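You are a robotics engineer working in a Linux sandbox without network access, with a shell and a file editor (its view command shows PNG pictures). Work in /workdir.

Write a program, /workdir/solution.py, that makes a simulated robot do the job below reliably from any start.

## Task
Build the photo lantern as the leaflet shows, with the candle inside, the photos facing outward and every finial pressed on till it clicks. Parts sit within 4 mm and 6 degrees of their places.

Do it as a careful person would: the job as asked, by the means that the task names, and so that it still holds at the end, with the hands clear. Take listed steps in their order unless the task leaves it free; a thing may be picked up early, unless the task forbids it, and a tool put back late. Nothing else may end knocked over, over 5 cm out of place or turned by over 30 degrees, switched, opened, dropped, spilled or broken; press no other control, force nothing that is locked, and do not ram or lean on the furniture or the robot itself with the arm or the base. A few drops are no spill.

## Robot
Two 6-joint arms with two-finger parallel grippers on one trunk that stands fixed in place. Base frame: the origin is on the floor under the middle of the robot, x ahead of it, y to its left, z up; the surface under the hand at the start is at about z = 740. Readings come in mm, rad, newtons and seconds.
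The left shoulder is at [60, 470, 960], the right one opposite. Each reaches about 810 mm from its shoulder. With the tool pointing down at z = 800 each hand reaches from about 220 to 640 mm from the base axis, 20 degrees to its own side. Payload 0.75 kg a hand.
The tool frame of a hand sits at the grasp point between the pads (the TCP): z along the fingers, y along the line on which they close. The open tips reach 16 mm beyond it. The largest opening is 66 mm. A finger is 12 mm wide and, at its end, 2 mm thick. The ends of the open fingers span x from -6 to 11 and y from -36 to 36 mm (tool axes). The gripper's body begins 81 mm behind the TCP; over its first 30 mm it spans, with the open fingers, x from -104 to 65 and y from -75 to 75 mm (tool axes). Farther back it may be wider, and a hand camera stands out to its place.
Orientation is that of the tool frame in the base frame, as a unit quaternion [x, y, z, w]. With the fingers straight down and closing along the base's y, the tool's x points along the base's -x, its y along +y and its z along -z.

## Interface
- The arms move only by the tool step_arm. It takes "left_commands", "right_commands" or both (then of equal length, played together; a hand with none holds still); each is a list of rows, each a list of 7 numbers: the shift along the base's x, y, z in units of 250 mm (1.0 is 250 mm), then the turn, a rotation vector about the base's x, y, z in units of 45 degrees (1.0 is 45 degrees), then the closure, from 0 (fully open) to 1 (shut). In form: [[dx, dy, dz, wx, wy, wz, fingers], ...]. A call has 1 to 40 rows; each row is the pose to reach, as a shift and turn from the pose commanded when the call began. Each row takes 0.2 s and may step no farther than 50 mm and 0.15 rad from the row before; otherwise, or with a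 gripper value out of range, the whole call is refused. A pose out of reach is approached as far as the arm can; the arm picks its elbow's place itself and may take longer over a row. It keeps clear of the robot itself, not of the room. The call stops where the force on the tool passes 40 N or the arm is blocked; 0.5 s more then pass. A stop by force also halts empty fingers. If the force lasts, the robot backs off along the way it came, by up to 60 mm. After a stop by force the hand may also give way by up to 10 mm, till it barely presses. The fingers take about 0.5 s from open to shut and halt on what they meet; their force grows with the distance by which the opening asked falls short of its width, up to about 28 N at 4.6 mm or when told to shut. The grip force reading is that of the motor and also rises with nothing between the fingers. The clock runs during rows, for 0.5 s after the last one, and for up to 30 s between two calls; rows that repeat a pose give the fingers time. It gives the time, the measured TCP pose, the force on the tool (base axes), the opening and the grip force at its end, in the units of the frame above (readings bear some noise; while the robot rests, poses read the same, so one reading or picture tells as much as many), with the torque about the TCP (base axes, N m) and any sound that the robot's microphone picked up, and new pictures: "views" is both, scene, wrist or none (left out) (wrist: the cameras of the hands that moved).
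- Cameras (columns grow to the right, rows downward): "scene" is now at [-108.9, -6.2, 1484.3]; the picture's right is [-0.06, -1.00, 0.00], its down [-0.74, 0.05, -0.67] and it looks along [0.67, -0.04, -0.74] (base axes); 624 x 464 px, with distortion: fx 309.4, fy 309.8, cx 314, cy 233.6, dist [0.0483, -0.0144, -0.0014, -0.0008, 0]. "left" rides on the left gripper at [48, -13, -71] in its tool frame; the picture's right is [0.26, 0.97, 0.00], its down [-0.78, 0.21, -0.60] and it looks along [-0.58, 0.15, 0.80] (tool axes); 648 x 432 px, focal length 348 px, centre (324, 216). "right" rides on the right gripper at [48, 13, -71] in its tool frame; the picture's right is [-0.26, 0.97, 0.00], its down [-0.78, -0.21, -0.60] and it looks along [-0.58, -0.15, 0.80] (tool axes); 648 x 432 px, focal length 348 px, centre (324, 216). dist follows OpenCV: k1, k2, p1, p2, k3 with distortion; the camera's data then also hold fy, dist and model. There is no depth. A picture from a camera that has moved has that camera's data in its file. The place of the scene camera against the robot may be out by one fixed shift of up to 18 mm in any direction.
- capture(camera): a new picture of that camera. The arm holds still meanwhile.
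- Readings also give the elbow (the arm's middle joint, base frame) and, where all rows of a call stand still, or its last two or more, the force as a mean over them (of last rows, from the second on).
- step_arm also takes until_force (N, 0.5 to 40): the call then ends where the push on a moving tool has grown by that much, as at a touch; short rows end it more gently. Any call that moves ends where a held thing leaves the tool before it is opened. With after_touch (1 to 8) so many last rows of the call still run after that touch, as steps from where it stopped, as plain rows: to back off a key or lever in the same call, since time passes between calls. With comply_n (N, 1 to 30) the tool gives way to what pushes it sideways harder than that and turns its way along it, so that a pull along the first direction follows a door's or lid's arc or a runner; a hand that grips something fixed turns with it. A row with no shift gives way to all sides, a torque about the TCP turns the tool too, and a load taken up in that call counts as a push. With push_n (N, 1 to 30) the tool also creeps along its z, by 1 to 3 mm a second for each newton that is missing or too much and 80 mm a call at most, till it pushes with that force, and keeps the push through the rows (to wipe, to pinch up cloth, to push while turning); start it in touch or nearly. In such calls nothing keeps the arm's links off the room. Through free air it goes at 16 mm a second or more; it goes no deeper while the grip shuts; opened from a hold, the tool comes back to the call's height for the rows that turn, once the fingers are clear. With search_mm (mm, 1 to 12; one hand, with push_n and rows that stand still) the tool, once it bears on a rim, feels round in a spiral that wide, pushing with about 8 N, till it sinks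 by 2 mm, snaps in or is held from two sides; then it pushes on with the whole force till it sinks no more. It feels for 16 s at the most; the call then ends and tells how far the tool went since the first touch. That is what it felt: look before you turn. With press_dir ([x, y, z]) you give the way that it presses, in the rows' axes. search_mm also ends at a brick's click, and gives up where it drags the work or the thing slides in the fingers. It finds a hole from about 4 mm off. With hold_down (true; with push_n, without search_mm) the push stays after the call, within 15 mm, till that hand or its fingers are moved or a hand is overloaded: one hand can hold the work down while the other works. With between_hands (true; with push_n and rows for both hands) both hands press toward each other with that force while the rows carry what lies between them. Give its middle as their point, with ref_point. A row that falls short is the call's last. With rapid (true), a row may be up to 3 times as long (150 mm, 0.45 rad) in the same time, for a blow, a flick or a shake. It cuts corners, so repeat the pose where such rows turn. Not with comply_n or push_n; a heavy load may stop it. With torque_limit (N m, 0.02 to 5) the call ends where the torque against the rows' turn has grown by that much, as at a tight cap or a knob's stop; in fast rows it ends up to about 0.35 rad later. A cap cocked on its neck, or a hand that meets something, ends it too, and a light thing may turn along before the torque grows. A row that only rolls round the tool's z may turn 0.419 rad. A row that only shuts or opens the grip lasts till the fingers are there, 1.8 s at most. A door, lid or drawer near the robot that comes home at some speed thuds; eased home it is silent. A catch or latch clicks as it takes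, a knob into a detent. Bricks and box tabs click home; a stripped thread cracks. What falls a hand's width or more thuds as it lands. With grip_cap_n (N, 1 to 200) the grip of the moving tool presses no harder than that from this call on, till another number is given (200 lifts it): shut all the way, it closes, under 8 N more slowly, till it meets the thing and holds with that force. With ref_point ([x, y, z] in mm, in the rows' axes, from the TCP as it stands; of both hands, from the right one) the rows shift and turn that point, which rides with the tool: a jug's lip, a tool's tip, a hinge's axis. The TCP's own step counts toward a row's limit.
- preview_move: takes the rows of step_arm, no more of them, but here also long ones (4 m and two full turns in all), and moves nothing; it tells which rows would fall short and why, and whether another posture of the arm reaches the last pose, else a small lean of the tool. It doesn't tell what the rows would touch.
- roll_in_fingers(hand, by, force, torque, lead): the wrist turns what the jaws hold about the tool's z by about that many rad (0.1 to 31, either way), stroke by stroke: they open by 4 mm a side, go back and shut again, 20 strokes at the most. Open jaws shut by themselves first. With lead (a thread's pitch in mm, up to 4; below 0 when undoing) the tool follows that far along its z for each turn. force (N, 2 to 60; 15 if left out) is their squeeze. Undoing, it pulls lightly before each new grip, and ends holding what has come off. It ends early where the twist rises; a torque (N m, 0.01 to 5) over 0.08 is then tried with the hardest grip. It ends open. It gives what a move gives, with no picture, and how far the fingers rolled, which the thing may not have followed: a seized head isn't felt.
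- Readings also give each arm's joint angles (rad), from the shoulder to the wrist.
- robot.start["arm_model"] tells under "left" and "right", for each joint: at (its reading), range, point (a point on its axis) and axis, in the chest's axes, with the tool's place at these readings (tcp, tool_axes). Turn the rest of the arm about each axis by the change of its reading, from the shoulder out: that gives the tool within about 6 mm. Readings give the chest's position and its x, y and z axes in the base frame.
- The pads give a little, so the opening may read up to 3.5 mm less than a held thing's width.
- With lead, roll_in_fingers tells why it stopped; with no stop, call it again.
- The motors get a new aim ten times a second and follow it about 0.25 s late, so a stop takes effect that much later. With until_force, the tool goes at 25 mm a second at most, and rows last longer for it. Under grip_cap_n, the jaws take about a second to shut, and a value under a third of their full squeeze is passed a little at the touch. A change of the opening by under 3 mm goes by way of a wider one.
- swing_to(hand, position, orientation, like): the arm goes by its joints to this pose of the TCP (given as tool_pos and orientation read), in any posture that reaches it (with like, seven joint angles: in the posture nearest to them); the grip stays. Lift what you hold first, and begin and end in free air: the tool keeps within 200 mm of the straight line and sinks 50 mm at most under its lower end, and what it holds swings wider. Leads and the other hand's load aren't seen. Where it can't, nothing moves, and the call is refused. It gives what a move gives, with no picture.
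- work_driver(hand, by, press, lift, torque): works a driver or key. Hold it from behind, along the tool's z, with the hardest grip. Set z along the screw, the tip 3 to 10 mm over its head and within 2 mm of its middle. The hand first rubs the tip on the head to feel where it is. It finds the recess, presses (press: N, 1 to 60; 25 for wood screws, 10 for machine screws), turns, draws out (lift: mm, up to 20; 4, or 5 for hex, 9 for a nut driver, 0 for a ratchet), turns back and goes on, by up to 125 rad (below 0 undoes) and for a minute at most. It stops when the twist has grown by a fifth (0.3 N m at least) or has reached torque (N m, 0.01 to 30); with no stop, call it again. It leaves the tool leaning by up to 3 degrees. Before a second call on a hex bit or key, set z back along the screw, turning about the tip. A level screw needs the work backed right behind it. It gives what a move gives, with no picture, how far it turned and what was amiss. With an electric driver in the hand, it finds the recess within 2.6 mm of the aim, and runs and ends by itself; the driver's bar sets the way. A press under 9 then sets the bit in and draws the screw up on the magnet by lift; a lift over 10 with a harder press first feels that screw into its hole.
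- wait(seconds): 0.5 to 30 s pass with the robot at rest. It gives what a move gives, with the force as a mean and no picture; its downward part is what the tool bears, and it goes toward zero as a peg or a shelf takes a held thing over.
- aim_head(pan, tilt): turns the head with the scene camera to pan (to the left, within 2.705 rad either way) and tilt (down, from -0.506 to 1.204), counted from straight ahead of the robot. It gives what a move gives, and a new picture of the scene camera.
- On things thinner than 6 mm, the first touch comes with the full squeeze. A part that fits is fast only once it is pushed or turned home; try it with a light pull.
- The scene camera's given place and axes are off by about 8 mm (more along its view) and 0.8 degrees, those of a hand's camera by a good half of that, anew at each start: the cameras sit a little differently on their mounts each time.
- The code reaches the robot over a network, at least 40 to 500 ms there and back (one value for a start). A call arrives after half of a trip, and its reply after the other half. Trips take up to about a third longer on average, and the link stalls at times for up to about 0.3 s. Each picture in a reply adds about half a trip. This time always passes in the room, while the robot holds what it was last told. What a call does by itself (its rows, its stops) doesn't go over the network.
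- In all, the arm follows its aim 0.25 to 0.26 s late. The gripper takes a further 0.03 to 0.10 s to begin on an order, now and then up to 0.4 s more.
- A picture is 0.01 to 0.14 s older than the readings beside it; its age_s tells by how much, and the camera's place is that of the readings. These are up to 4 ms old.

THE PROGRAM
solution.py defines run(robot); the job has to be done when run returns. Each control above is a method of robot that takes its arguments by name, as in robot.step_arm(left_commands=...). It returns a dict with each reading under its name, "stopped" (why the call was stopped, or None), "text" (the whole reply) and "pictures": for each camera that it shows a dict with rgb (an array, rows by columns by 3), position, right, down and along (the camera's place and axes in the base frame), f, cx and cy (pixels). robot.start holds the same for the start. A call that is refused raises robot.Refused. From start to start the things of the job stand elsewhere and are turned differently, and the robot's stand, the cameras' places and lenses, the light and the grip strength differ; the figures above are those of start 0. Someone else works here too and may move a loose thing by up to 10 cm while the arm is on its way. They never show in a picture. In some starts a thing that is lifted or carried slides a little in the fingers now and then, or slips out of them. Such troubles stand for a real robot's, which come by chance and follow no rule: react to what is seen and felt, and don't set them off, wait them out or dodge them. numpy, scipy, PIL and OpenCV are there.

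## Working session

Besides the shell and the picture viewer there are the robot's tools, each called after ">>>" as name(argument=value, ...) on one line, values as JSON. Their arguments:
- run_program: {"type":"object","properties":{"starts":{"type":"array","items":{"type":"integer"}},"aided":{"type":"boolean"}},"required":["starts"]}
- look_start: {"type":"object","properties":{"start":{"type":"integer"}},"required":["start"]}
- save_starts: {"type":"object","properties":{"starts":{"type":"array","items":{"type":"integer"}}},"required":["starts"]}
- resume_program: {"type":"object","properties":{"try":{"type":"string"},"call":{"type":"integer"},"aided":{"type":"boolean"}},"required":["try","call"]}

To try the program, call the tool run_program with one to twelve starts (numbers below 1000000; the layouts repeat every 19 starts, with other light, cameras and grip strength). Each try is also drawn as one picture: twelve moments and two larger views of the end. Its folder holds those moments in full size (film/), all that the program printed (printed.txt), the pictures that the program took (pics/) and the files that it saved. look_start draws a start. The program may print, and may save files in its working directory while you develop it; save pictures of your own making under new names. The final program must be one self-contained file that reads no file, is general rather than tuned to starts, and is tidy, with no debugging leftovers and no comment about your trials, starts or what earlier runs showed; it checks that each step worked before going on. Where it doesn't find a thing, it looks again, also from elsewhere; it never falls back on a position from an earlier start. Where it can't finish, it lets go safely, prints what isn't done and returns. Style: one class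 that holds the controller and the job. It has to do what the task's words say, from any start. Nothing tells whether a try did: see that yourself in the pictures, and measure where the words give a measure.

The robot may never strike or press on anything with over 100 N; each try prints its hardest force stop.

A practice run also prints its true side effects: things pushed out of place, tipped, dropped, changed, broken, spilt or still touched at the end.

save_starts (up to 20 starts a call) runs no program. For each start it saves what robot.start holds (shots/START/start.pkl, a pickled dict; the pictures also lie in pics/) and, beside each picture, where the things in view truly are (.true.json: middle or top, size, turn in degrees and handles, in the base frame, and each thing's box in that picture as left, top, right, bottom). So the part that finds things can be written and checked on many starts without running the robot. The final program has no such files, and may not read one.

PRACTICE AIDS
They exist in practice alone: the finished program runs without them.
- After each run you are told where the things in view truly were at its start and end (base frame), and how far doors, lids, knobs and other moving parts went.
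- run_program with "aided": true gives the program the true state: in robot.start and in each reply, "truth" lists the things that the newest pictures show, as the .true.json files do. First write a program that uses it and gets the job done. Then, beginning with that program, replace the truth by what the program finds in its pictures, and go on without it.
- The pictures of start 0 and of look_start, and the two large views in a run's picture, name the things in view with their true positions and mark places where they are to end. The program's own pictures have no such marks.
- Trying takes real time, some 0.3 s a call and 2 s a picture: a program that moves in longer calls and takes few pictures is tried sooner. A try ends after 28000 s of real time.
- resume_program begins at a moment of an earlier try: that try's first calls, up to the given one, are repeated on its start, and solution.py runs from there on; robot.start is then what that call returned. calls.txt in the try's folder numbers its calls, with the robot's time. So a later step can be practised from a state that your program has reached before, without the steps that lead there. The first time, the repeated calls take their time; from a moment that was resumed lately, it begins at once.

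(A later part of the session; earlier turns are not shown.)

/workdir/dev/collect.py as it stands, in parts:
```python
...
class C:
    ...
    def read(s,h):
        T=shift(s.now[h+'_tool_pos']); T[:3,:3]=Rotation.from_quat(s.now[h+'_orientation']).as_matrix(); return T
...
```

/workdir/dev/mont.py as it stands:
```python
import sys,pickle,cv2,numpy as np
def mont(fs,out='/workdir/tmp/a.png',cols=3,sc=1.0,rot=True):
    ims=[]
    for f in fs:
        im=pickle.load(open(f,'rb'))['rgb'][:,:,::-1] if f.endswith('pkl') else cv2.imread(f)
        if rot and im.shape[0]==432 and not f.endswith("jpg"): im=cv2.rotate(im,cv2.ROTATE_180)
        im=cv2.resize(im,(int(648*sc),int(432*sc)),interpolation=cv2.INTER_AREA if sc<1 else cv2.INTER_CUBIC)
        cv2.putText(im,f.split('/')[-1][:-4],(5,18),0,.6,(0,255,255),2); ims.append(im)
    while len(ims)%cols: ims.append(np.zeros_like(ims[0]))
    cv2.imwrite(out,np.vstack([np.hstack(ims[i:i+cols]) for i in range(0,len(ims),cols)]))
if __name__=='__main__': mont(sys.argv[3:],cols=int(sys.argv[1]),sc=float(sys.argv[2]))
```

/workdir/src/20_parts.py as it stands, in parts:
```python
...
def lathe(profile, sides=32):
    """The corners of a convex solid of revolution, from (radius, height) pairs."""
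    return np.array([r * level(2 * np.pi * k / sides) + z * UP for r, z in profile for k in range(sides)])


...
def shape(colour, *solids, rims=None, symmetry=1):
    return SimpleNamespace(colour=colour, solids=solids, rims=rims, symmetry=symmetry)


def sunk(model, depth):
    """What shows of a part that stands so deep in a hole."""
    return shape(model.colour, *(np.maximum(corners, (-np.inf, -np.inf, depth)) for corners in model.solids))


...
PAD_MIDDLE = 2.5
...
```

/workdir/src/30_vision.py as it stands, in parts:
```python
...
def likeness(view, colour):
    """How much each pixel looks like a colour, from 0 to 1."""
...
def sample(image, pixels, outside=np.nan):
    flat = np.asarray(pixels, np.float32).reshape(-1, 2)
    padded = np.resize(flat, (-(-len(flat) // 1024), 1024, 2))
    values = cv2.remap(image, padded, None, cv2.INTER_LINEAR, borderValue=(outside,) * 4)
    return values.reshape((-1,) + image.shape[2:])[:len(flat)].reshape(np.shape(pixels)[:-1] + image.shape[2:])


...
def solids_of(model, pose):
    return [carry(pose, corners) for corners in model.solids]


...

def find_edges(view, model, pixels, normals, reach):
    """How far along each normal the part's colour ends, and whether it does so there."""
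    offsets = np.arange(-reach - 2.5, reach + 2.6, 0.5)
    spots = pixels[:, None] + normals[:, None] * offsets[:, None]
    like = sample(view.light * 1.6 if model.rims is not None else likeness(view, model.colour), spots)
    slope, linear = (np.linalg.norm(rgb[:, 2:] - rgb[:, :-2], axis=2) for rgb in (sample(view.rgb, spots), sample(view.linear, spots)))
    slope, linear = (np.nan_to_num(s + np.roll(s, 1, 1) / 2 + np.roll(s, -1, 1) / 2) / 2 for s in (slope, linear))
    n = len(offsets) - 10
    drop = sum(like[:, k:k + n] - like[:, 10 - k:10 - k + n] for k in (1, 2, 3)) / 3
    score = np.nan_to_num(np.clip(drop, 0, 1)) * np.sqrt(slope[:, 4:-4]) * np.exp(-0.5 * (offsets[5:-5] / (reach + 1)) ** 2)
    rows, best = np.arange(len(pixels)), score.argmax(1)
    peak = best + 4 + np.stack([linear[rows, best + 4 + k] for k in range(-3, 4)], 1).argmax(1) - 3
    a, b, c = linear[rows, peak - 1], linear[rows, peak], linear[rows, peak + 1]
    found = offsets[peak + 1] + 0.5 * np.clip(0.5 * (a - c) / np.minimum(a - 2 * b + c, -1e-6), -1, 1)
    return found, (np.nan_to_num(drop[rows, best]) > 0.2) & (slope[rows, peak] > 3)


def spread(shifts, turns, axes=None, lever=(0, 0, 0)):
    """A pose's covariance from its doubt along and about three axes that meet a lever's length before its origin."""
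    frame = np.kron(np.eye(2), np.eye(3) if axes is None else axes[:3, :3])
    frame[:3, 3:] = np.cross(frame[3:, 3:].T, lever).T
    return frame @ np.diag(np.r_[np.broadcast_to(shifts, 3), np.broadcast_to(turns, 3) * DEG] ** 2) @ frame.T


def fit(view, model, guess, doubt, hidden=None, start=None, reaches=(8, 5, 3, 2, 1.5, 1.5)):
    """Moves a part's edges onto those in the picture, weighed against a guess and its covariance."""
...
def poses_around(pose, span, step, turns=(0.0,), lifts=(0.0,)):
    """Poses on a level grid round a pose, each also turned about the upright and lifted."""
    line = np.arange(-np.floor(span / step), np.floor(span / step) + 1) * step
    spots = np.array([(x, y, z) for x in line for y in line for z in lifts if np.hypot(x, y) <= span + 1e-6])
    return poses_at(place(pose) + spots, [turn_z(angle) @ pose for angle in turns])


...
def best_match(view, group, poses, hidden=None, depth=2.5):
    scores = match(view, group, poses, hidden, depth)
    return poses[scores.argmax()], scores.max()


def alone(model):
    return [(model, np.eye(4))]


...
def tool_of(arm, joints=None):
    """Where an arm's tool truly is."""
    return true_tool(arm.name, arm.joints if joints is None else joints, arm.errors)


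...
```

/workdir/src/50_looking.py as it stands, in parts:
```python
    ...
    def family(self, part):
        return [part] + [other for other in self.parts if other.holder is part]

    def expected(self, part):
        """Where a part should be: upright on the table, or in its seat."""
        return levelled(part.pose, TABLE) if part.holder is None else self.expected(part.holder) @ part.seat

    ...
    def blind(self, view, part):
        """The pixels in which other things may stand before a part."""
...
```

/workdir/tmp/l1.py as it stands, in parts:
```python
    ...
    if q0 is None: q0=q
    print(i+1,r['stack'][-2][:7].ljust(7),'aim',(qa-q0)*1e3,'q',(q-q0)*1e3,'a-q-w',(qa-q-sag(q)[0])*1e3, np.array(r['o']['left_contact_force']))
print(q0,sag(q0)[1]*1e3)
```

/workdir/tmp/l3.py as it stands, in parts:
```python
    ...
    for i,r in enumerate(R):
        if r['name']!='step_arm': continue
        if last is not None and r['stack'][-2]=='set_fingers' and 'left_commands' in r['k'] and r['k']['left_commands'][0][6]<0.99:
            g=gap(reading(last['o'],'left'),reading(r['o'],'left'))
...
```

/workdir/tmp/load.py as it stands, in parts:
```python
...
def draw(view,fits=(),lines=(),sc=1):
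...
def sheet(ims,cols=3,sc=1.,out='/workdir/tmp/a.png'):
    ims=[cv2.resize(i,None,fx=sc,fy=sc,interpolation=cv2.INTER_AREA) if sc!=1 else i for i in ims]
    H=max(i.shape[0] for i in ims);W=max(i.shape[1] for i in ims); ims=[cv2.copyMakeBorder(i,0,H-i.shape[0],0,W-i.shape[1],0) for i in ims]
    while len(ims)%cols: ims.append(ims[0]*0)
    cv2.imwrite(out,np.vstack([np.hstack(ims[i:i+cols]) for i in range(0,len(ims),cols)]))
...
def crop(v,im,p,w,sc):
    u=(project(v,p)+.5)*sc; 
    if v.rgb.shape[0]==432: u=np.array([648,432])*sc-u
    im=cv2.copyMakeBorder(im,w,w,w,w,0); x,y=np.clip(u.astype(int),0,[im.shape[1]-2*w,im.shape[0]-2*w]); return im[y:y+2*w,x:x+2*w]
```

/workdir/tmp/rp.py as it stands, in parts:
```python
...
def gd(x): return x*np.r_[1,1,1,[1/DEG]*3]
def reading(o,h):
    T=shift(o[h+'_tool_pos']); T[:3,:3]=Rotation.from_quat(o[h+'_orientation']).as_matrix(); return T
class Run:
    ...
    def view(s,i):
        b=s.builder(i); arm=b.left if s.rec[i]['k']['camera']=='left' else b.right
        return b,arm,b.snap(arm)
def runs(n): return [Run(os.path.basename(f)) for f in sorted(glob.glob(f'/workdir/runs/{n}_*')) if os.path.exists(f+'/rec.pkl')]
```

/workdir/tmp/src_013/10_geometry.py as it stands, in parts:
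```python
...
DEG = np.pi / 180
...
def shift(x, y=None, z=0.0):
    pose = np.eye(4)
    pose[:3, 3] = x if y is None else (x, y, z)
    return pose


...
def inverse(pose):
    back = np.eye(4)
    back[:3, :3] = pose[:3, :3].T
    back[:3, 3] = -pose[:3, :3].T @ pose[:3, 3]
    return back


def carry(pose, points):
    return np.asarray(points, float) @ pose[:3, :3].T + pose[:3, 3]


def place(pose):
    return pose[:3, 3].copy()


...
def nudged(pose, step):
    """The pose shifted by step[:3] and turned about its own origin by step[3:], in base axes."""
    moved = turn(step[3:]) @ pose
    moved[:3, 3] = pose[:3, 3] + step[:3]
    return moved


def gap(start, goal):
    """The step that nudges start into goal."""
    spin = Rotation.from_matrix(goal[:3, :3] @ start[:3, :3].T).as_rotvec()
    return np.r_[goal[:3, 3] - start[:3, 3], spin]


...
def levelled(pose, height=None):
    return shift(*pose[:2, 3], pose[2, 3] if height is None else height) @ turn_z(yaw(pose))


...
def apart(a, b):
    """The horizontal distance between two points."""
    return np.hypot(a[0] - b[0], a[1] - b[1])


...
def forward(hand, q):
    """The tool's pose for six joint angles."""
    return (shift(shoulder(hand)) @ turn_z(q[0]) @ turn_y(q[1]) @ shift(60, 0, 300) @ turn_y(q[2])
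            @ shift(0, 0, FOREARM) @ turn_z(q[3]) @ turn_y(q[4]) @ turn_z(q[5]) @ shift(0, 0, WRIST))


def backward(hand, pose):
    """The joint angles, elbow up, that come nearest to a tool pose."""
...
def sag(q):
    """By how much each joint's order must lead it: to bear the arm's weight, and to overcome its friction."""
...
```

```bash
cd /workdir && cat > tmp/t1.py <<'E'
exec(open('/workdir/tmp/rp.py').read())
for R in runs(sys.argv[1]):
    last={}
    for t in R.d['start'].get('truth',[]): last.setdefault(t['name'],[]).append(t)
    prev=last; msgs=[]
    known={n:[(np.array(t['centre']),t['yaw']) for t in ts] for n,ts in last.items()}
    for i,r in enumerate(R.rec):
        if r['name']!='capture' : continue
        for t in r['o'].get('truth',[]):
            c=np.array(t['centre']); K=known.setdefault(t['name'],[])
            if not K: K.append((c,t['yaw'])); continue
            d=[np.linalg.norm(c-k[0]) for k in K]; j=int(np.argmin(d))
            if d[j]>5 and 'pillar'!=t['name'][-6:]:
                msgs.append(f"{i}:{t['name']} {K[j][0]}->{c} ({'/'.join(r['stack'][6:9])})"); K.append((c,t['yaw']))
    print(R.name); print('\n'.join('   '+m for m in msgs))
E
python3 tmp/t1.py 014 | sed 's/  */ /g'; for s in 21 28 27 33; do echo == $s; grep -B6 "TROUBLE.*not where" runs/014_start$s/trace.txt | cut -c1-170 | head -24; done
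```

```text
014_start19
 64:lantern base [532. -58. 752.]->[447. -24. 752.] (attempt/bring_base/slide_base)
 76:lantern base [447. -24. 752.]->[368. 13. 752.] (attempt/bring_base/slide_base)
014_start20
 102:lantern base [536. 90. 752.]->[370. 15. 752.] (attempt/bring_base/slide_base)
014_start21
 74:gold finial [355. -68. 752.]->[471. 533. 752.] (attempt/bring_base/put_aside)
 118:lantern base [518. 11. 752.]->[432. 29. 752.] (attempt/bring_base/slide_base)
 131:lantern base [432. 29. 752.]->[385. 23. 752.] (attempt/bring_base/slide_base)
014_start22
 71:battery candle [368. 95. 774.]->[416. 189. 774.] (attempt/bring_base/slide_base)
 80:lantern base [442. -51. 752.]->[368. 1. 752.] (attempt/bring_base/slide_base)
014_start23
 82:lantern base [435. 56. 752.]->[351. 29. 752.] (attempt/bring_base/slide_base)
014_start24
 62:lantern base [513. 171. 752.]->[420. 77. 752.] (attempt/bring_base/slide_base)
 219:lantern base [513. 171. 752.]->[304. 410. 936.] (attempt/_recover/recover)
 221:lantern base [304. 410. 936.]->[264. 483. 795.] (attempt/set_pillar/sink_in)
014_start25
 70:gold finial [319. 68. 752.]->[ 326. -159. 752.] (attempt/bring_base/put_aside)
 97:lantern base [505. 38. 752.]->[424. 29. 752.] (attempt/bring_base/slide_base)
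 109:lantern base [424. 29. 752.]->[365. 16. 752.] (attempt/bring_base/slide_base)
014_start26
 82:lantern base [522. -64. 752.]->[369. 13. 752.] (attempt/bring_base/slide_base)
014_start27
 103:lantern base [375. 106. 752.]->[374. 16. 752.] (attempt/bring_base/slide_base)
 115:lantern base [374. 16. 752.]->[361. 19. 752.] (attempt/bring_base/slide_base)
014_start28
 72:battery candle [331. -42. 774.]->[ 468. -565. 774.] (attempt/bring_base/put_aside)
 91:gold finial [373. 88. 752.]->[ 334. -340. 752.] (attempt/bring_base/slide_base)
 100:lantern base [548. -6. 752.]->[531. -7. 752.] (attempt/bring_base/slide_base)
 116:lantern base [531. -7. 752.]->[445. -3. 752.] (attempt/bring_base/slide_base)
 128:lantern base [445. -3. 752.]->[376. 1. 752.] (attempt/bring_base/slide_base)
014_start31
 64:lantern base [482. 13. 752.]->[353. 4. 752.] (attempt/bring_base/slide_base)
014_start33
 51:battery candle [299. 100. 774.]->[477. 574. 774.] (attempt/bring_base/put_aside)
 77:lantern base [497. 148. 752.]->[332. 110. 752.] (attempt/bring_base/slide_base)
== 21
[103/24] find . base 110 -> False
[104/24] travel left [327.   71.1 893.5] -> [-0.4 -0.1 -1.6 -0.1  0.1 -0.2] F [-4.6  6.3  0.5]
[105/25]    fit wood share 0.05 n 12 [13.3 27.8  0.1  0.  -0.   6.7] at [353.3  55.8 740.1]
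[105/25] find . base 36 -> False
[105/25]    fit wood share 0.08 n 29 [ 32.3 -91.2   0.    0.   -0.   -0.5] at [372.3 -63.2 740. ]
[105/25] find . base 110 -> False
[105/25] TROUBLE RuntimeError('the base is not where it was')
== 28
[101/24] find . base 110 -> False
[102/24] travel right [360.4 -31.6 895.8] -> [-0.7 -0.4 -0.3  0.2 -0.1 -0.1] F [-7.4 -8.8  0.3]
[103/25]    fit wood share 0.11 n 28 [-1.7 -6.4  0.1 -0.  -0.   1.2] at [370.3   5.6 740.1]
[103/25] find . base 36 -> False
[103/25]    fit wood share 0.12 n 30 [-1.4 -9.6  0.1 -0.  -0.   1.2] at [370.6   2.4 740.1]
[103/25] find . base 110 -> False
[103/25] TROUBLE RuntimeError('the base is not where it was')
== 27
[140/34] take_hold pillar 1 .
[141/34] travel right [ 300. -470. 1080.] -> [ 0.6  0.2  0.6 -0.1  0.2 -0.2] F [6.1 0.3 4. ]
[142/34] set_fingers left 27 -> 26.9
[143/34] travel left [595.7 480.7 876.5] -> [ 0.4 -1.8 -2.   0.   0.2 -0.3] F [ 0.4 -0.7  3.9]
[144/35]    fit brown share 0.50 n 76 [-2.7  1.1  2.2  0.4  0.5 -0. ] at [595.8 482.8 748.2]
[144/35] find . pillar 1 10 -> False
[144/35] TROUBLE RuntimeError('the pillar 1 is not where it was')
--
[149/37] pick pillar 1 . 35
[149/37] take_hold pillar 1 .
[150/37] set_fingers left 27 -> 27.2
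[151/37] travel left [597.1 482.  876.5] -> [-0.  -2.  -0.3 -0.4  0.1 -0.4] F [1.4 0.  3.1]
[152/38]    fit brown share 0.45 n 70 [-3.7  2.1  1.4  0.6  0.6  0. ] at [596.3 483.1 747.4]
[152/38] find . pillar 1 10 -> False
[152/38] TROUBLE RuntimeError('the pillar 1 is not where it was')
--
[212/45] pick pillar 2 . 35
[212/45] take_hold pillar 2 .
[213/45] set_fingers left 27 -> 27.6
[214/45] travel left [600.9 437.6 876.4] -> [ 0.6 -1.6  1.  -0.2 -0.2 -0.5] F [ 1.6 -0.3  3.2]
[215/46]    fit brown share 0.46 n 66 [-2.8  1.7  2.6  0.3  0.4 -0. ] at [599.1 438.8 748.6]
[215/46] find . pillar 2 10 -> False
[215/46] TROUBLE RuntimeError('the pillar 2 is not where it was')
== 33
[110/29] take_hold pillar 3 .
[111/29] travel right [ 300. -470. 1080.] -> [ 0.1  0.3  0.  -0.3  0.   0.3] F [5.7 1.5 2.2]
[112/29] set_fingers left 27 -> 26.9
[113/29] travel left [583.5 451.5 876.4] -> [-1.   2.8 -2.7  0.2  0.2  0.2] F [2.1 0.7 3.8]
[114/30]    fit brown share 0.42 n 55 [-0.2 -3.3  1.   0.2 -0.1  0. ] at [580.7 446.5 747. ]
[114/30] find . pillar 3 10 -> False
[114/30] TROUBLE RuntimeError('the pillar 3 is not where it was')
```

```bash
cd /workdir && for s in 19 21 28 20; do echo == $s; grep -A12 "slide_base" runs/014_start$s/trace.txt | grep -v "fit\|set_fingers\|travel right\|find" | cut -c1-170 | head -18; done; python3 dev/mont.py 3 0.8 runs/014_start27/v035.jpg runs/014_start33/v030.jpg runs/014_start20/v033.jpg
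```

```text
== 19
[52/18] slide_base .
[53/18] travel left [ 300.  470. 1080.] -> [-0.2  2.  -0.6 -0.   0.3  0.6] F [ 5.6 -1.6  4.1]
[57/19] glide right [526.8 -57.2 788.2] 20 -> [ 0.6 -0.6 -0.6  0.1 -0.1  0. ] F [-0.6 -0.4  3.1]
[58/19] glide right [526.8 -57.2 774.2] 4 -> [ 0.1 -1.  -1.2  0.   0.1 -0.5] F [0.5 1.3 4. ]
[59/19] glide right [426.4 -15.9 774.2] 10 -> [-14.    7.9  -4.1  -0.3   0.8   0.9] F [12.8  9.2 -3. ]
[60/19] glide right [344.   18.5 774.2] 10 -> [-5.8  0.3 -5.6 -0.8  0.9  0.2] F [6.2 7.9 0.1]
[61/19] glide right [362.5  10.8 777.2] 10 -> [ 4.5 -4.6 -2.8 -0.4  0.2 -0.5] F [ -7.7 -11.1   4.6]
[62/19] glide right [357.9  15.4 840. ] 14 -> [ 0.1  0.3  1.   0.1 -0.  -0.1] F [ 2.   4.8 -5.2]
[62/19] locate right base
--
[65/20] slide_base .
[69/21] glide right [444.2 -20.4 787.5] 20 -> [ 1.2 -0.6  0.9  0.2 -0.3 -0. ] F [-4.5 -6.9  2.1]
[70/21] glide right [444.2 -20.4 773.5] 4 -> [ 1.3 -0.1  1.2 -0.  -0.3 -0.1] F [3.8 4.4 3.3]
[71/21] glide right [386.8   4.7 773.5] 10 -> [-10.7   6.3  -2.2  -0.1   0.5   0.9] F [ 8.4  6.5 -3.5]
[72/21] glide right [347.5  23.  773.5] 10 -> [-10.1   5.2  -2.   -0.1   0.5   0.8] F [ 8.3  8.1 -3.2]
[73/21] glide right [365.6  14.5 776.5] 10 -> [ 0.5 -0.4 -1.3  0.   0.3  0.1] F [-5.6 -9.1  2.4]
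[74/21] glide right [365.1  15.  837.7] 14 -> [-0.1 -0.2  0.4 -0.2  0.  -0.1] F [ 0.3 -0.2 -5.7]
[74/21] locate right base
== 21
[89/22] slide_base .
[93/22] travel left [511.8  13.9 836.1] -> [ 0.2 -0.8  6.   0.1 -0.1 -0.3] F [ 1.1 -1.5  0.4]
[95/23] glide left [511.5  13.2 788.2] 20 -> [ 3.1 -2.6  0.6 -0.5 -0.7  0. ] F [-11.3  11.7   3.1]
[96/23] glide left [511.5  13.2 774.2] 4 -> [-1.6  2.6 -4.1  0.4  0.2  0.1] F [-14.2  14.2   2.6]
[97/23] glide left [407.9  43.5 774.2] 10 -> [-1.   1.2 -2.9  0.1  0.3  0.2] F [ 8.7 -9.7 -4.6]
[98/23] glide left [318.9  25.1 774.2] 10 -> [-1.2  1.3 -2.5  0.2  0.5  0.3] F [ 5.9 -9.2 -5.2]
[99/23] glide left [338.5  29.2 777.2] 10 -> [-1.9  1.7 -5.   0.3  0.6  0.5] F [-6.5  9.2  2.5]
[100/23] glide left [340.3  27.5 842.2] 14 -> [-1.7  0.8 -1.9  0.3  0.2  0.2] F [ 0.3 -1.7 -4.4]
[100/23] locate left base
--
[107/26] slide_base .
[111/27] glide right [510.5   9.1 787.9] 20 -> [-0.6  0.9  1.1  0.2  0.3 -0.2] F [-12.1 -13.    3.9]
[112/27] glide right [510.5   9.1 773.9] 4 -> [-1.9 -2.  -3.6 -0.2  0.7 -0.1] F [-4.4 -5.1  3.8]
[113/27] glide right [408.   35.9 773.9] 10 -> [-20.1   9.4  -8.   -0.8   1.1   1.6] F [10.6  5.5 -1.4]
[114/27] glide right [318.1  20.9 773.9] 10 -> [-11.3  -1.5 -11.   -1.2   1.    0.9] F [7.9 7.1 2. ]
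[115/27] glide right [337.9  24.2 776.9] 10 -> [ 2.9 -5.9 -7.5 -0.9  0.8 -0.6] F [-6.7 -8.5  7.2]
[116/27] glide right [334.9  30.1 844.3] 14 -> [-2.   0.8  1.6  0.1  0.1  0. ] F [ 0.5  0.9 -5.2]
[116/27] locate right base
== 28
[88/22] slide_base .
[93/23] glide right [545.8  -5.3 787.9] 20 -> [-0.9 -1.7 -4.2 -0.2  0.2 -0.3] F [-2.6 -2.2  3.6]
[94/23] glide right [545.8  -5.3 773.9] 4 -> [-0.9 -1.4 -2.9 -0.4  0.3 -0. ] F [7.9 8.  4. ]
[95/23] glide right [437.9   2.9 773.9] 10 -> [-12.6   3.4  -7.   -0.7   0.7   1.1] F [11.9 10.  -3.1]
[96/23] glide right [349.7   9.9 773.9] 10 -> [-1.3 -0.8 -1.2 -0.2  0.1  0.3] F [ 6.9 10.2 -4.3]
[97/23] glide right [369.6   8.3 776.9] 10 -> [-0.2 -0.4 -1.7 -0.5  0.1  0.1] F [-6.8 -8.3  3. ]
[98/23] glide right [369.8   8.7 838.6] 14 -> [-1.6 -0.9 -2.1 -0.4  0.1 -0.1] F [-0.4  0.  -5.2]
[98/23] locate right base
--
[105/26] slide_base .
[109/27] glide right [529.4  -6.4 787.9] 20 -> [ 0.1 -1.3  0.1 -0.2  0.2 -0.1] F [-1.9 -1.5  2.8]
[110/27] glide right [529.4  -6.4 773.9] 4 -> [ 0.9 -1.  -2.7 -0.1  0.  -0.3] F [-11.3 -11.3   6.1]
[111/27] glide right [432.7   2.6 773.9] 10 -> [-13.7   4.1  -6.8  -0.7   0.8   1. ] F [12.6  9.5 -3.4]
[112/27] glide right [349.7  10.1 773.9] 10 -> [-13.4   2.5  -6.3  -0.9   0.7   0.9] F [ 9.6  9.2 -3.2]
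[113/27] glide right [369.6   8.3 776.9] 10 -> [ 5.5 -3.4 -3.9 -0.4 -0.1 -0.8] F [-11.  -13.    7.8]
[114/27] glide right [364.2  11.8 840.8] 14 -> [-0.8  0.6  0.5 -0.1  0.1  0.1] F [ 0.7  2.1 -5.3]
[114/27] locate right base
--
== 20
[90/22] slide_base .
[93/22] travel left [541.3  89.9 836.2] -> [ 0.7 -1.1  0.2  0.2 -0.1 -0.1] F [-15.1  12.7  -0.1]
[95/23] glide left [541.3  90.4 788.4] 20 -> [ 1.2 -0.1  2.1  0.2 -0.1 -0.2] F [ 5.6 -2.9  3.1]
[96/23] glide left [541.3  90.4 774.4] 4 -> [-0.5  1.6 -1.3 -0.  -0.1 -0.2] F [-15.6  13.7   2. ]
[97/23] glide left [425.9  64.3 774.4] 10 -> [-11.8  -5.7  -5.4   0.3   0.8  -1.1] F [12.8 -9.2 -3.6]
[98/23] glide left [349.2  -1.3 774.4] 10 -> [-19.6  -8.9  -5.8  -0.1   0.9  -1.7] F [-3.2 15.3  5.9]
[99/23] glide left [364.4  11.7 777.4] 10 -> [-3.9  0.8 -2.6  0.6  0.4 -0.1] F [  8.8 -13.   -5.1]
[100/23] glide left [368.4  10.9 840.1] 14 -> [-0.1 -0.4  0.5 -0.3 -0.3  0.2] F [-0.4 -0.2 -5.7]
[100/23] locate left base
```

View /workdir/tmp/a.png

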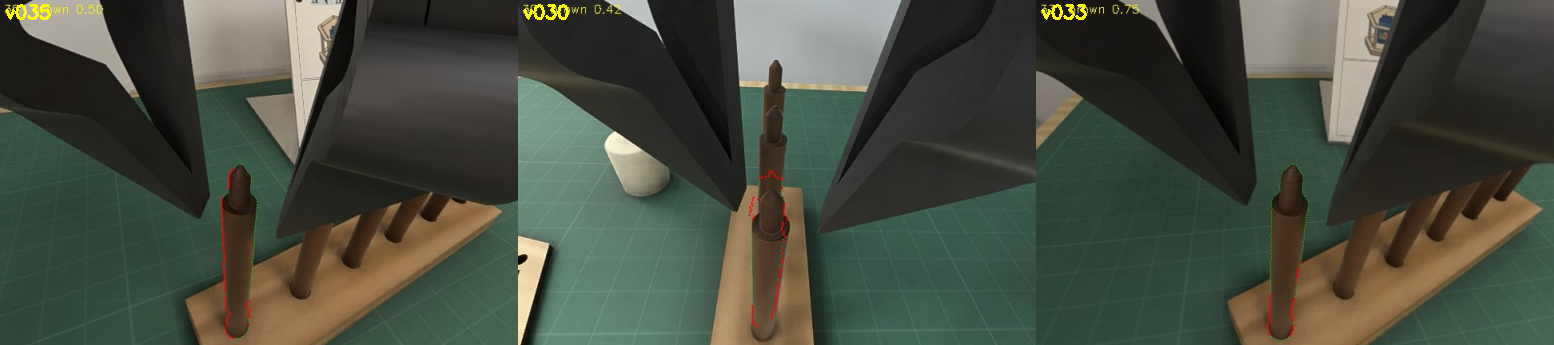

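```bash
cd /workdir && cat > tmp/k1.py <<'E'
exec(open('/workdir/tmp/rp.py').read())
def jac(h,q):
    T=forward(h,q); return np.stack([gap(T,forward(h,q+1e-5*e))/1e-5 for e in np.eye(6)],1)
X=[];Y=[];Q=[];ID=[]
for R in runs('014'):
    for i,r in enumerate(R.rec):
        if r['name']!='step_arm' or r['o']['stopped']: continue
        h='left' if 'left_commands' in r['k'] else 'right'
        aim0=r['aim'][h=='right']; row=np.array(r['k'][h+'_commands'][-1])
        qa=backward(h,nudged(forward(h,aim0),row[:6]*np.repeat([250,45*DEG],3))); q=backward(h,reading(r['o'],h))
        if q[2]<0.9: continue
        tau=jac(h,q).T@np.r_[np.array(r['o'][h+'_contact_force'])/1000,r['o'][h+'_moment']]
        X.append((qa-q-sag(q)[0])*1e3); Y.append(tau); Q.append(q); ID.append((R.name,h,r['stack'][-4:-1]))
X=np.array(X);Y=np.array(Y);Q=np.array(Q)
for j in range(6):
    k=np.polyfit(Y[:,j],X[:,j],1); res=X[:,j]-np.polyval(k,Y[:,j]); k2=np.polyfit(X[:,j],Y[:,j],1)
    print(j,'mrad/Nm',k,'inv',1/k2[0],'res',res.std(),'corr',np.corrcoef(X[:,j],Y[:,j])[0,1],'tau pct',np.percentile(Y[:,j],[1,10,25,50,75,90,99]),'x',np.percentile(X[:,j],[1,10,50,90,99]))
im=np.full((800,1200,3),255,np.uint8)
for j in range(6):
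    ox,oy=j%3*400+200,j//3*400+200; sy=180/np.abs(Y[:,j]).max()
    cv2.line(im,(ox-190,oy),(ox+190,oy),(200,200,200));cv2.line(im,(ox,oy-190),(ox,oy+190),(200,200,200))
    for x,y in zip(X[:,j],Y[:,j]): cv2.circle(im,(int(ox+np.clip(x*4.5,-195,195)),int(oy-y*sy)),1,(0,0,0),-1)
    cv2.putText(im,'q%d tau max %.2f, x +-43'%(j+1,np.abs(Y[:,j]).max()),(ox-190,oy-180),0,.5,(0,0,255))
cv2.imwrite('tmp/a.png',im)
E
python3 tmp/k1.py
```

```text
0 mrad/Nm [-9.39  0.17] inv -18.185082261452653 res 4.528255109525871 corr -0.718649404726324 tau pct [-1.17 -0.55 -0.33 -0.05  0.21  0.46  1.6 ] x [-20.31  -6.24   0.9    6.46  13.73]
1 mrad/Nm [-3.15  3.34] inv -25.237212823903352 res 10.87151542664358 corr -0.353071401745943 tau pct [-4.14 -1.47 -0.35  0.18  0.83  1.69  3.14] x [-19.15 -13.31   3.12  16.59  24.01]
2 mrad/Nm [-2.3  -0.36] inv -5.651794652689111 res 6.855238064207038 corr -0.6384879519390853 tau pct [-4.35 -3.04 -1.96  0.15  2.29  3.47  4.46] x [-21.66 -12.03  -0.92  10.54  20.49]
3 mrad/Nm [-0.52  0.04] inv -812.2025627669493 res 4.090541076401708 corr -0.025356606173781843 tau pct [-0.47 -0.22 -0.12 -0.    0.11  0.23  0.57] x [-11.11  -4.61   0.09   4.61  11.42]
4 mrad/Nm [0.15 1.42] inv 81.4094271528673 res 6.059831608583452 corr 0.043401860721859926 tau pct [-3.51 -2.18 -1.14 -0.02  1.57  2.48  3.29] x [-13.29  -6.36   1.24   9.39  16.91]
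5 mrad/Nm [-54.5   -0.06] inv -132.9232176669066 res 5.421787170262051 corr -0.6403398019546571 tau pct [-0.15 -0.1  -0.07  0.01  0.08  0.11  0.16] x [-17.47  -8.92  -0.36   8.65  16.54]
```

View /workdir/tmp/a.png

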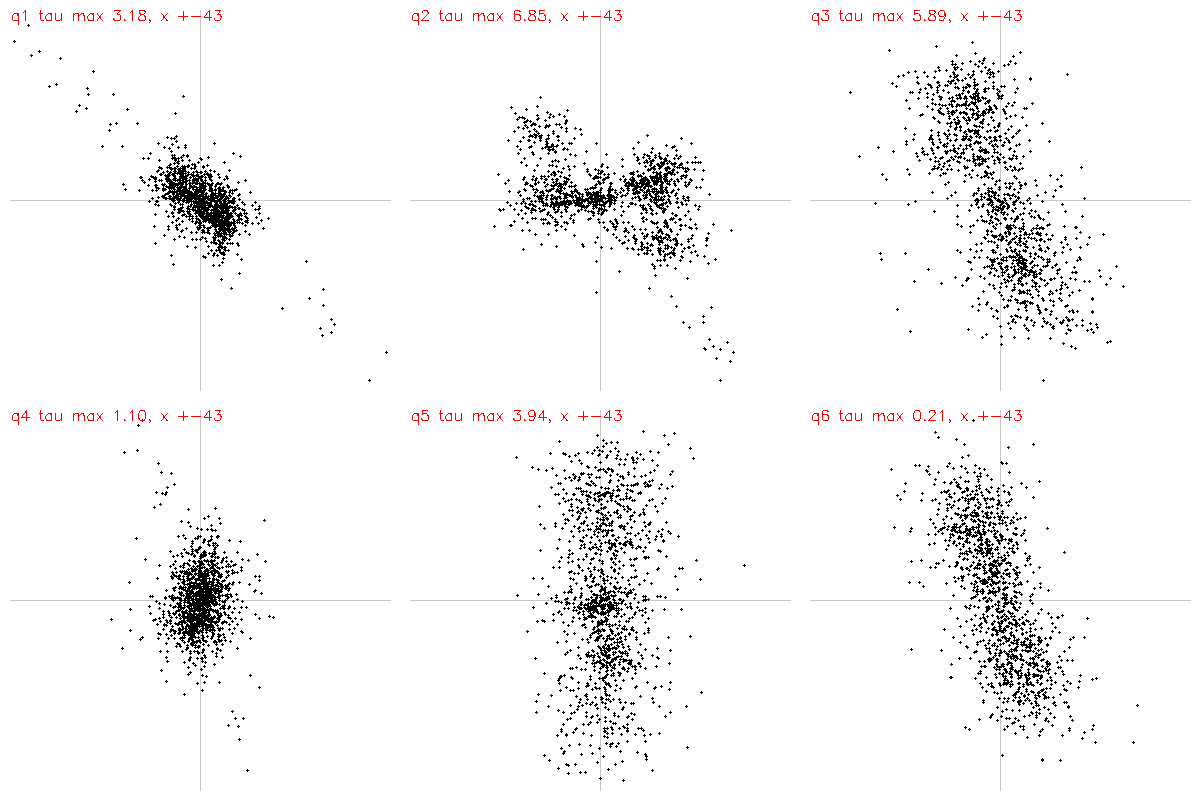

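```bash
cd /workdir && cat > tmp/k2.py <<'E'
exec(open('/workdir/tmp/rp.py').read())
np.set_printoptions(precision=1)
def jac(h,q,p):
    T=forward(h,q)@shift(p); return np.stack([gap(T,forward(h,q+1e-5*e)@shift(p))/1e-5 for e in np.eye(6)],1)
A=[]
for R in runs('014'):
    for i,r in enumerate(R.rec):
        if r['name']!='step_arm' or r['o']['stopped']: continue
        h='left' if 'left_commands' in r['k'] else 'right'
        aim0=r['aim'][h=='right']; rows=np.array(r['k'][h+'_commands']); row=rows[-1]
        if r['stack'][-4]!='slide_base' or r['stack'][-3]!='glide' or np.hypot(*row[:2])<40/250: continue
        qa=backward(h,nudged(forward(h,aim0),row[:6]*np.repeat([250,45*DEG],3))); q=backward(h,reading(r['o'],h))
        qb=backward(h,nudged(forward(h,aim0),rows[-7][:6]*np.repeat([250,45*DEG],3)))
        w,f=sag(q); d=(qa-q-w-f*np.clip((qa-qb)/3e-3,-1,1))*1e3
        u=np.r_[row[:2],0]/np.hypot(*row[:2]); t=jac(h,q,(3,0,16))[:3].T@u/1000
        if np.abs(d).max()>12: A.append((d,t)); print(R.name[-2:],h[0],d,(t*100))
D=np.array([a[0] for a in A]);T=np.array([a[1] for a in A])
def f(x):
    c=np.r_[13.5,x[:4],100]; F=x[4:4+len(A)]; return ((D-F[:,None]*T*c)[:,:5]).ravel()
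s=least_squares(f,np.r_[4,4,13,27,np.full(len(A),5.)],loss='soft_l1',f_scale=3); print(s.x, f(s.x).reshape(-1,5).std(0))
E
python3 tmp/k2.py | sed 's/  */ /g'
```

```text
19 r [24.3 2. 9. 7. 1.6 4.9] [57.1 4.5 7.8 15.4 2.9 0.3]
19 r [18. -0.1 7.9 6.9 -1.4 0.6] [57.3 2.3 3.4 20.7 2.3 0.3]
19 r [16.4 2. 3.2 7.5 1.8 -0.2] [56.8 2.1 3.2 20.5 2.1 0.3]
20 l [-20.2 4.2 10.7 -8.2 -2.2 3.6] [-47.3 9.6 17.6 -15.2 9.6 -0.2]
20 l [-33.1 3.3 13.5 -17.4 -10. 4.4] [-55. -2.8 -5. -17.3 -4.3 -0.3]
21 r [32.6 14.9 -6.4 8.5 14.1 1.4] [58.7 6.9 12. 11.9 7.3 0.3]
21 r [ 13.4 15.8 5.6 13.8 5.7 -12.4] [45.5 11.3 22.6 7.9 10.3 0.2]
21 l [-13.6 -1.2 14.4 -9.8 -8.2 0.9] [-47.6 9.6 16.4 -17.2 10.2 -0.2]
21 l [-4. 0.2 14.4 -4.2 -7.6 -0. ] [-45.9 9.4 17.2 -16.6 10.1 -0.2]
22 r [ 22.1 -2.8 17.7 9.6 -10.9 4.1] [55.8 0.3 0.5 20.5 0.9 0.3]
22 r [36.4 -0.8 14.3 10. -9.8 3.4] [55.8 0.9 1.4 20.5 1.5 0.3]
23 l [-32.5 2. 3.2 -14. -5. 2.6] [-52. 5.2 9. -18.7 5.3 -0.3]
23 l [-36.2 12.2 -9.2 -12.2 1.6 -0.9] [-51.7 4. 7.3 -18.5 4. -0.3]
24 l [-14.9 3.6 7.8 -10.1 -4.4 1.4] [-50.5 4.5 8.4 -18.2 5.7 -0.3]
24 l [-30.6 6.5 -0.2 -13.3 -5.1 5.2] [-50.9 -5.6 -9.8 -18.9 -5.6 -0.3]
25 l [-22.5 1.8 12.1 -8.1 -5.5 5.9] [-51.1 9. 15.8 -15.6 9.5 -0.3]
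25 l [-25.9 2.9 15.3 -6.9 -6.1 2.4] [-50.3 7.5 14.2 -15. 7.7 -0.3]
25 l [-19.7 5.7 2.7 -8.6 0.8 5.1] [-53.6 5.3 8.9 -18.8 5.4 -0.3]
26 r [24.9 1.1 10.6 9.2 -5.1 -3. ] [56.4 4.4 7.1 18.9 4.4 0.3]
26 r [22.4 3.9 5.1 7.7 2.7 3.7] [56. 2.3 3.9 18.7 1.8 0.3]
27 l [-28.3 2.2 0.4 -5.4 -4.4 -8.8] [-37.9 -14.4 -25.1 -13.2 -15.9 -0.2]
27 l [-27. 0.3 6.8 -7.9 -9.4 -4. ] [-38.3 -15.1 -23.4 -13.3 -16.5 -0.2]
28 r [19.2 7.1 7.7 2.1 3.7 -1. ] [52.8 10. 17.8 10.6 9.8 0.3]
28 r [21.8 7. 7.5 1.1 3.7 4.3] [53. 9.7 17.4 10.5 9.5 0.3]
28 r [22.4 9. 2.3 1.5 8.5 6.2] [51.3 8.2 16. 9. 6. 0.3]
28 r [18.8 5.4 5.1 4.9 1.1 -1.7] [53.7 7.5 12.4 17.2 7.1 0.3]
31 l [-21.9 5. 6.3 2. 5.4 -8. ] [-50.9 9.5 17.5 -12.7 10.7 -0.3]
31 l [-20. 7.4 3.4 -3.2 2.7 3.7] [-48.6 9. 17.5 -11.8 9.4 -0.2]
33 l [-14.3 7.2 -3.1 -6.6 8.1 5.8] [-41.7 7.8 16.2 -14.6 9.1 -0.3]
[14.6 8.9 14.6 10.2 3.2 2.3 2.2 3.2 4.6 4.2 2.6 2.2 0.8 3. 4.7 4.6 5.1 2.4 4.4 3.3 3.8 2.8 3.3 3. 3.2 4.5 2.8 3.1 3.2 2.6 3.2 3. 2.6] [2.4 4.5 7.3 3.3 5.5]
```

```bash
cd /workdir && python3 - <<'E'
import re
p='src/30_vision.py'; s=open(p).read()
old=s[s.index('def find_edges'):s.index('def spread')]
new='''def find_edges(view, model, pixels, normals, reach):
    """How far along each normal the part ends, and whether it does so there. Only a far edge is told by colour."""
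    offsets = np.arange(-reach - 2.5, reach + 2.6, 0.5)
    spots = pixels[:, None] + normals[:, None] * offsets[:, None]
    like = sample(view.light * 1.6 if model.rims is not None else likeness(view, model.colour), spots)
    slope, linear = (np.linalg.norm(rgb[:, 2:] - rgb[:, :-2], axis=2) for rgb in (sample(view.rgb, spots), sample(view.linear, spots)))
    slope, linear = (np.nan_to_num(s + np.roll(s, 1, 1) / 2 + np.roll(s, -1, 1) / 2) / 2 for s in (slope, linear))
    n = len(offsets) - 10
    drop = np.clip(sum(like[:, k:k + n] - like[:, 10 - k:10 - k + n] for k in (1, 2, 3)) / 3, 0, 1)
    drop = np.nan_to_num(drop + (0 if model.rims is not None else 0.1 if reach > 3 else 0.5))
    score = drop * np.sqrt(slope[:, 4:-4]) * np.exp(-0.5 * (offsets[5:-5] / (reach + 1)) ** 2)
    rows, best = np.arange(len(pixels)), score.argmax(1)
    peak = best + 4 + np.stack([linear[rows, best + 4 + k] for k in range(-3, 4)], 1).argmax(1) - 3
    a, b, c = linear[rows, peak - 1], linear[rows, peak], linear[rows, peak + 1]
    found = offsets[peak + 1] + 0.5 * np.clip(0.5 * (a - c) / np.minimum(a - 2 * b + c, -1e-6), -1, 1)
    return found, (drop[rows, best] > 0.2) & (slope[rows, peak] > 3)


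'''
open(p,'w').write(s.replace(old,new))
E
cat > tmp/p3.py <<'E'
exec(open('/workdir/tmp/rp.py').read())
def pil(r,rp=3.4,cone=4,rt=1.2,sh=118.5,L=133): return shape("brown", lathe([(r-.95, 0), (r, 1), (r, sh)],64), lathe([(rp, sh), (rp, L - cone), (rt, L)], 32), symmetry=24)
V=[];W=[]
for R in runs('014'):
    seen=set()
    for i in R.caps:
        r=R.rec[i]
        if 'look_at_goal' in r['stack'] and 'bring' in R.rec[i-1]['stack']:
            b,arm,v=R.view(i)
            if arm.held.name not in seen: V.append((R.name,b,arm,v)); seen.add(arm.held.name)
        if 'take_hold' in r['stack'] and 'set_pillar' in r['stack']:
            b,arm,v=R.view(i); T=tool_of(arm); p=min(b.family(b.pillar_rack)[1:],key=lambda p:apart(place(p.pose),place(T))); W.append((R.name,b,arm,v,p))
pickle.dump(None,open('/dev/null','wb'))
for r in (5.6,5.7,5.8,5.9,6.0):
    o=[]
    for n,b,arm,v in V:
        part,tool=arm.held,tool_of(arm); pads=carry(tool,(PAD_MIDDLE,0,part.grip.reach)); g=tool@part.grasp
        f=fit(v,pil(r),g,spread([2,.5,2],[.6,2,.6],tool,place(g)-pads))
        gr=inverse(tool)@f.pose; ax=gr[:3,2]; c=place(gr)+ax*(4-gr[2,3])/ax[2]
        o.append((f.share,np.std(f.misses[f.agree]),np.mean(f.misses[f.agree]),c[0],c[1],*gd(gap(levelled(f.pose),f.pose))[3:5],*(place(gr)-place(part.grasp))))
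    o=np.array(o); print(r,len(o),o.mean(0),o.std(0))
E
python3 tmp/p3.py
```

```text
5.6 27 [ 0.73  0.38  0.01  2.8  -0.5  -0.44 -0.76 -0.7   0.08  0.91] [0.08 0.04 0.06 1.44 0.26 0.71 0.72 1.35 0.53 0.84]
5.7 27 [ 0.84  0.41  0.05  2.37 -0.4  -0.43 -0.74 -1.08  0.19  1.07] [0.06 0.05 0.05 1.28 0.23 0.52 0.5  0.86 0.39 0.77]
5.8 27 [ 0.9   0.35  0.07  1.88 -0.29 -0.39 -0.73 -1.44  0.28  1.41] [0.06 0.04 0.04 1.09 0.22 0.45 0.35 0.69 0.33 0.54]
5.9 27 [ 0.89  0.29  0.03  1.43 -0.19 -0.34 -0.65 -1.73  0.35  1.55] [0.05 0.03 0.04 1.04 0.23 0.38 0.26 0.59 0.3  0.62]
6.0 27 [ 0.88  0.32  0.01  0.9  -0.07 -0.22 -0.49 -1.91  0.38  1.77] [0.06 0.03 0.06 0.98 0.24 0.36 0.27 0.62 0.31 0.56]
```

```bash
cd /workdir && cat > tmp/p4.py <<'E'
src3=open('/workdir/tmp/p3.py').read(); exec(src3[:src3.index('pickle.dump')])
def ev(m,show=False):
    o=[];ims=[]
    for n,b,arm,v,p in W:
        guess=b.expected(p); hid=b.blind(v,p); mm=sunk(m,19)
        others=[c for q in b.pillars if q is not p for c in solids_of(q.model,q.pose)]
        g=best_match(v,alone(mm),poses_around(guess,10,2),hid,3)[0]
        f=fit(v,mm,g,spread([3,3,1],(.6,.6,.01),g),hid)
        top=f.points[:,2]>118.6
        o.append((f.share,np.std(f.misses[f.agree]),f.agree[top].mean(),np.median(f.misses[top]),*gd(gap(guess,f.pose))[:5]))
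        if show: ims.append(crop(v,draw(v,[f],sc=2),carry(f.pose,(0,0,95)),170,2))
    o=np.array(o)
    if show: sheet(ims[::2][:15],5); print(o[:,0])
    return o
for k in (dict(),dict(rp=3.6),dict(rp=3.8),dict(rp=3.6,cone=5),dict(rp=3.6,cone=3),dict(rp=3.6,rt=.6),dict(rp=3.6,rt=1.8),dict(rp=3.6,sh=119.5),dict(rp=3.6,sh=117.5)):
    o=ev(pil(5.9,**k)); print(k,o.mean(0),o.std(0))
ev(pil(5.9,rp=3.6),True)
E
python3 tmp/p4.py
```

```text
{} [ 0.9   0.34  0.92  0.29 -0.74 -0.56  0.46  0.13  0.14] [0.08 0.04 0.16 0.21 1.36 2.26 1.45 0.18 0.16]
{'rp': 3.6} [ 0.91  0.35  0.94 -0.15 -0.74 -0.51  0.23  0.18  0.23] [0.08 0.03 0.12 0.11 1.36 2.22 1.48 0.22 0.15]
{'rp': 3.8} [ 0.82  0.34  0.5  -0.72 -0.67 -0.56  0.27  0.12  0.14] [0.07 0.04 0.1  0.24 1.35 2.21 1.42 0.2  0.15]
{'rp': 3.6, 'cone': 5} [ 0.86  0.35  0.72  0.21 -0.72 -0.56  0.26  0.17  0.2 ] [0.07 0.04 0.12 0.36 1.37 2.25 1.41 0.22 0.17]
{'rp': 3.6, 'cone': 3} [ 0.85  0.36  0.66 -0.58 -0.64 -0.55  0.16  0.15  0.14] [0.06 0.03 0.13 0.27 1.37 2.18 1.3  0.21 0.16]
{'rp': 3.6, 'rt': 0.6} [ 0.86  0.35  0.68 -0.05 -0.68 -0.54  0.23  0.16  0.17] [0.06 0.04 0.09 0.2  1.36 2.2  1.37 0.21 0.17]
{'rp': 3.6, 'rt': 1.8} [ 0.88  0.35  0.8  -0.45 -0.62 -0.6   0.04  0.13  0.12] [0.07 0.03 0.12 0.16 1.36 2.2  1.45 0.19 0.14]
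{'rp': 3.6, 'sh': 119.5} [ 0.84  0.34  0.7  -0.27 -0.65 -0.59  0.18  0.14  0.17] [0.07 0.03 0.12 0.21 1.4  2.2  1.25 0.22 0.2 ]
{'rp': 3.6, 'sh': 117.5} [ 0.87  0.36  0.92 -0.21 -0.66 -0.57  0.26  0.16  0.18] [0.07 0.03 0.13 0.19 1.37 2.18 1.37 0.2  0.16]
[0.9  0.93 0.92 0.91 0.89 0.9  0.91 0.9  0.91 0.93 0.97 0.92 0.94 0.92 0.91 0.88 0.86 0.83 0.93 0.98 0.95 0.95 0.92 0.9  0.91 0.99 0.94 0.91 0.92 0.53 0.94]
```

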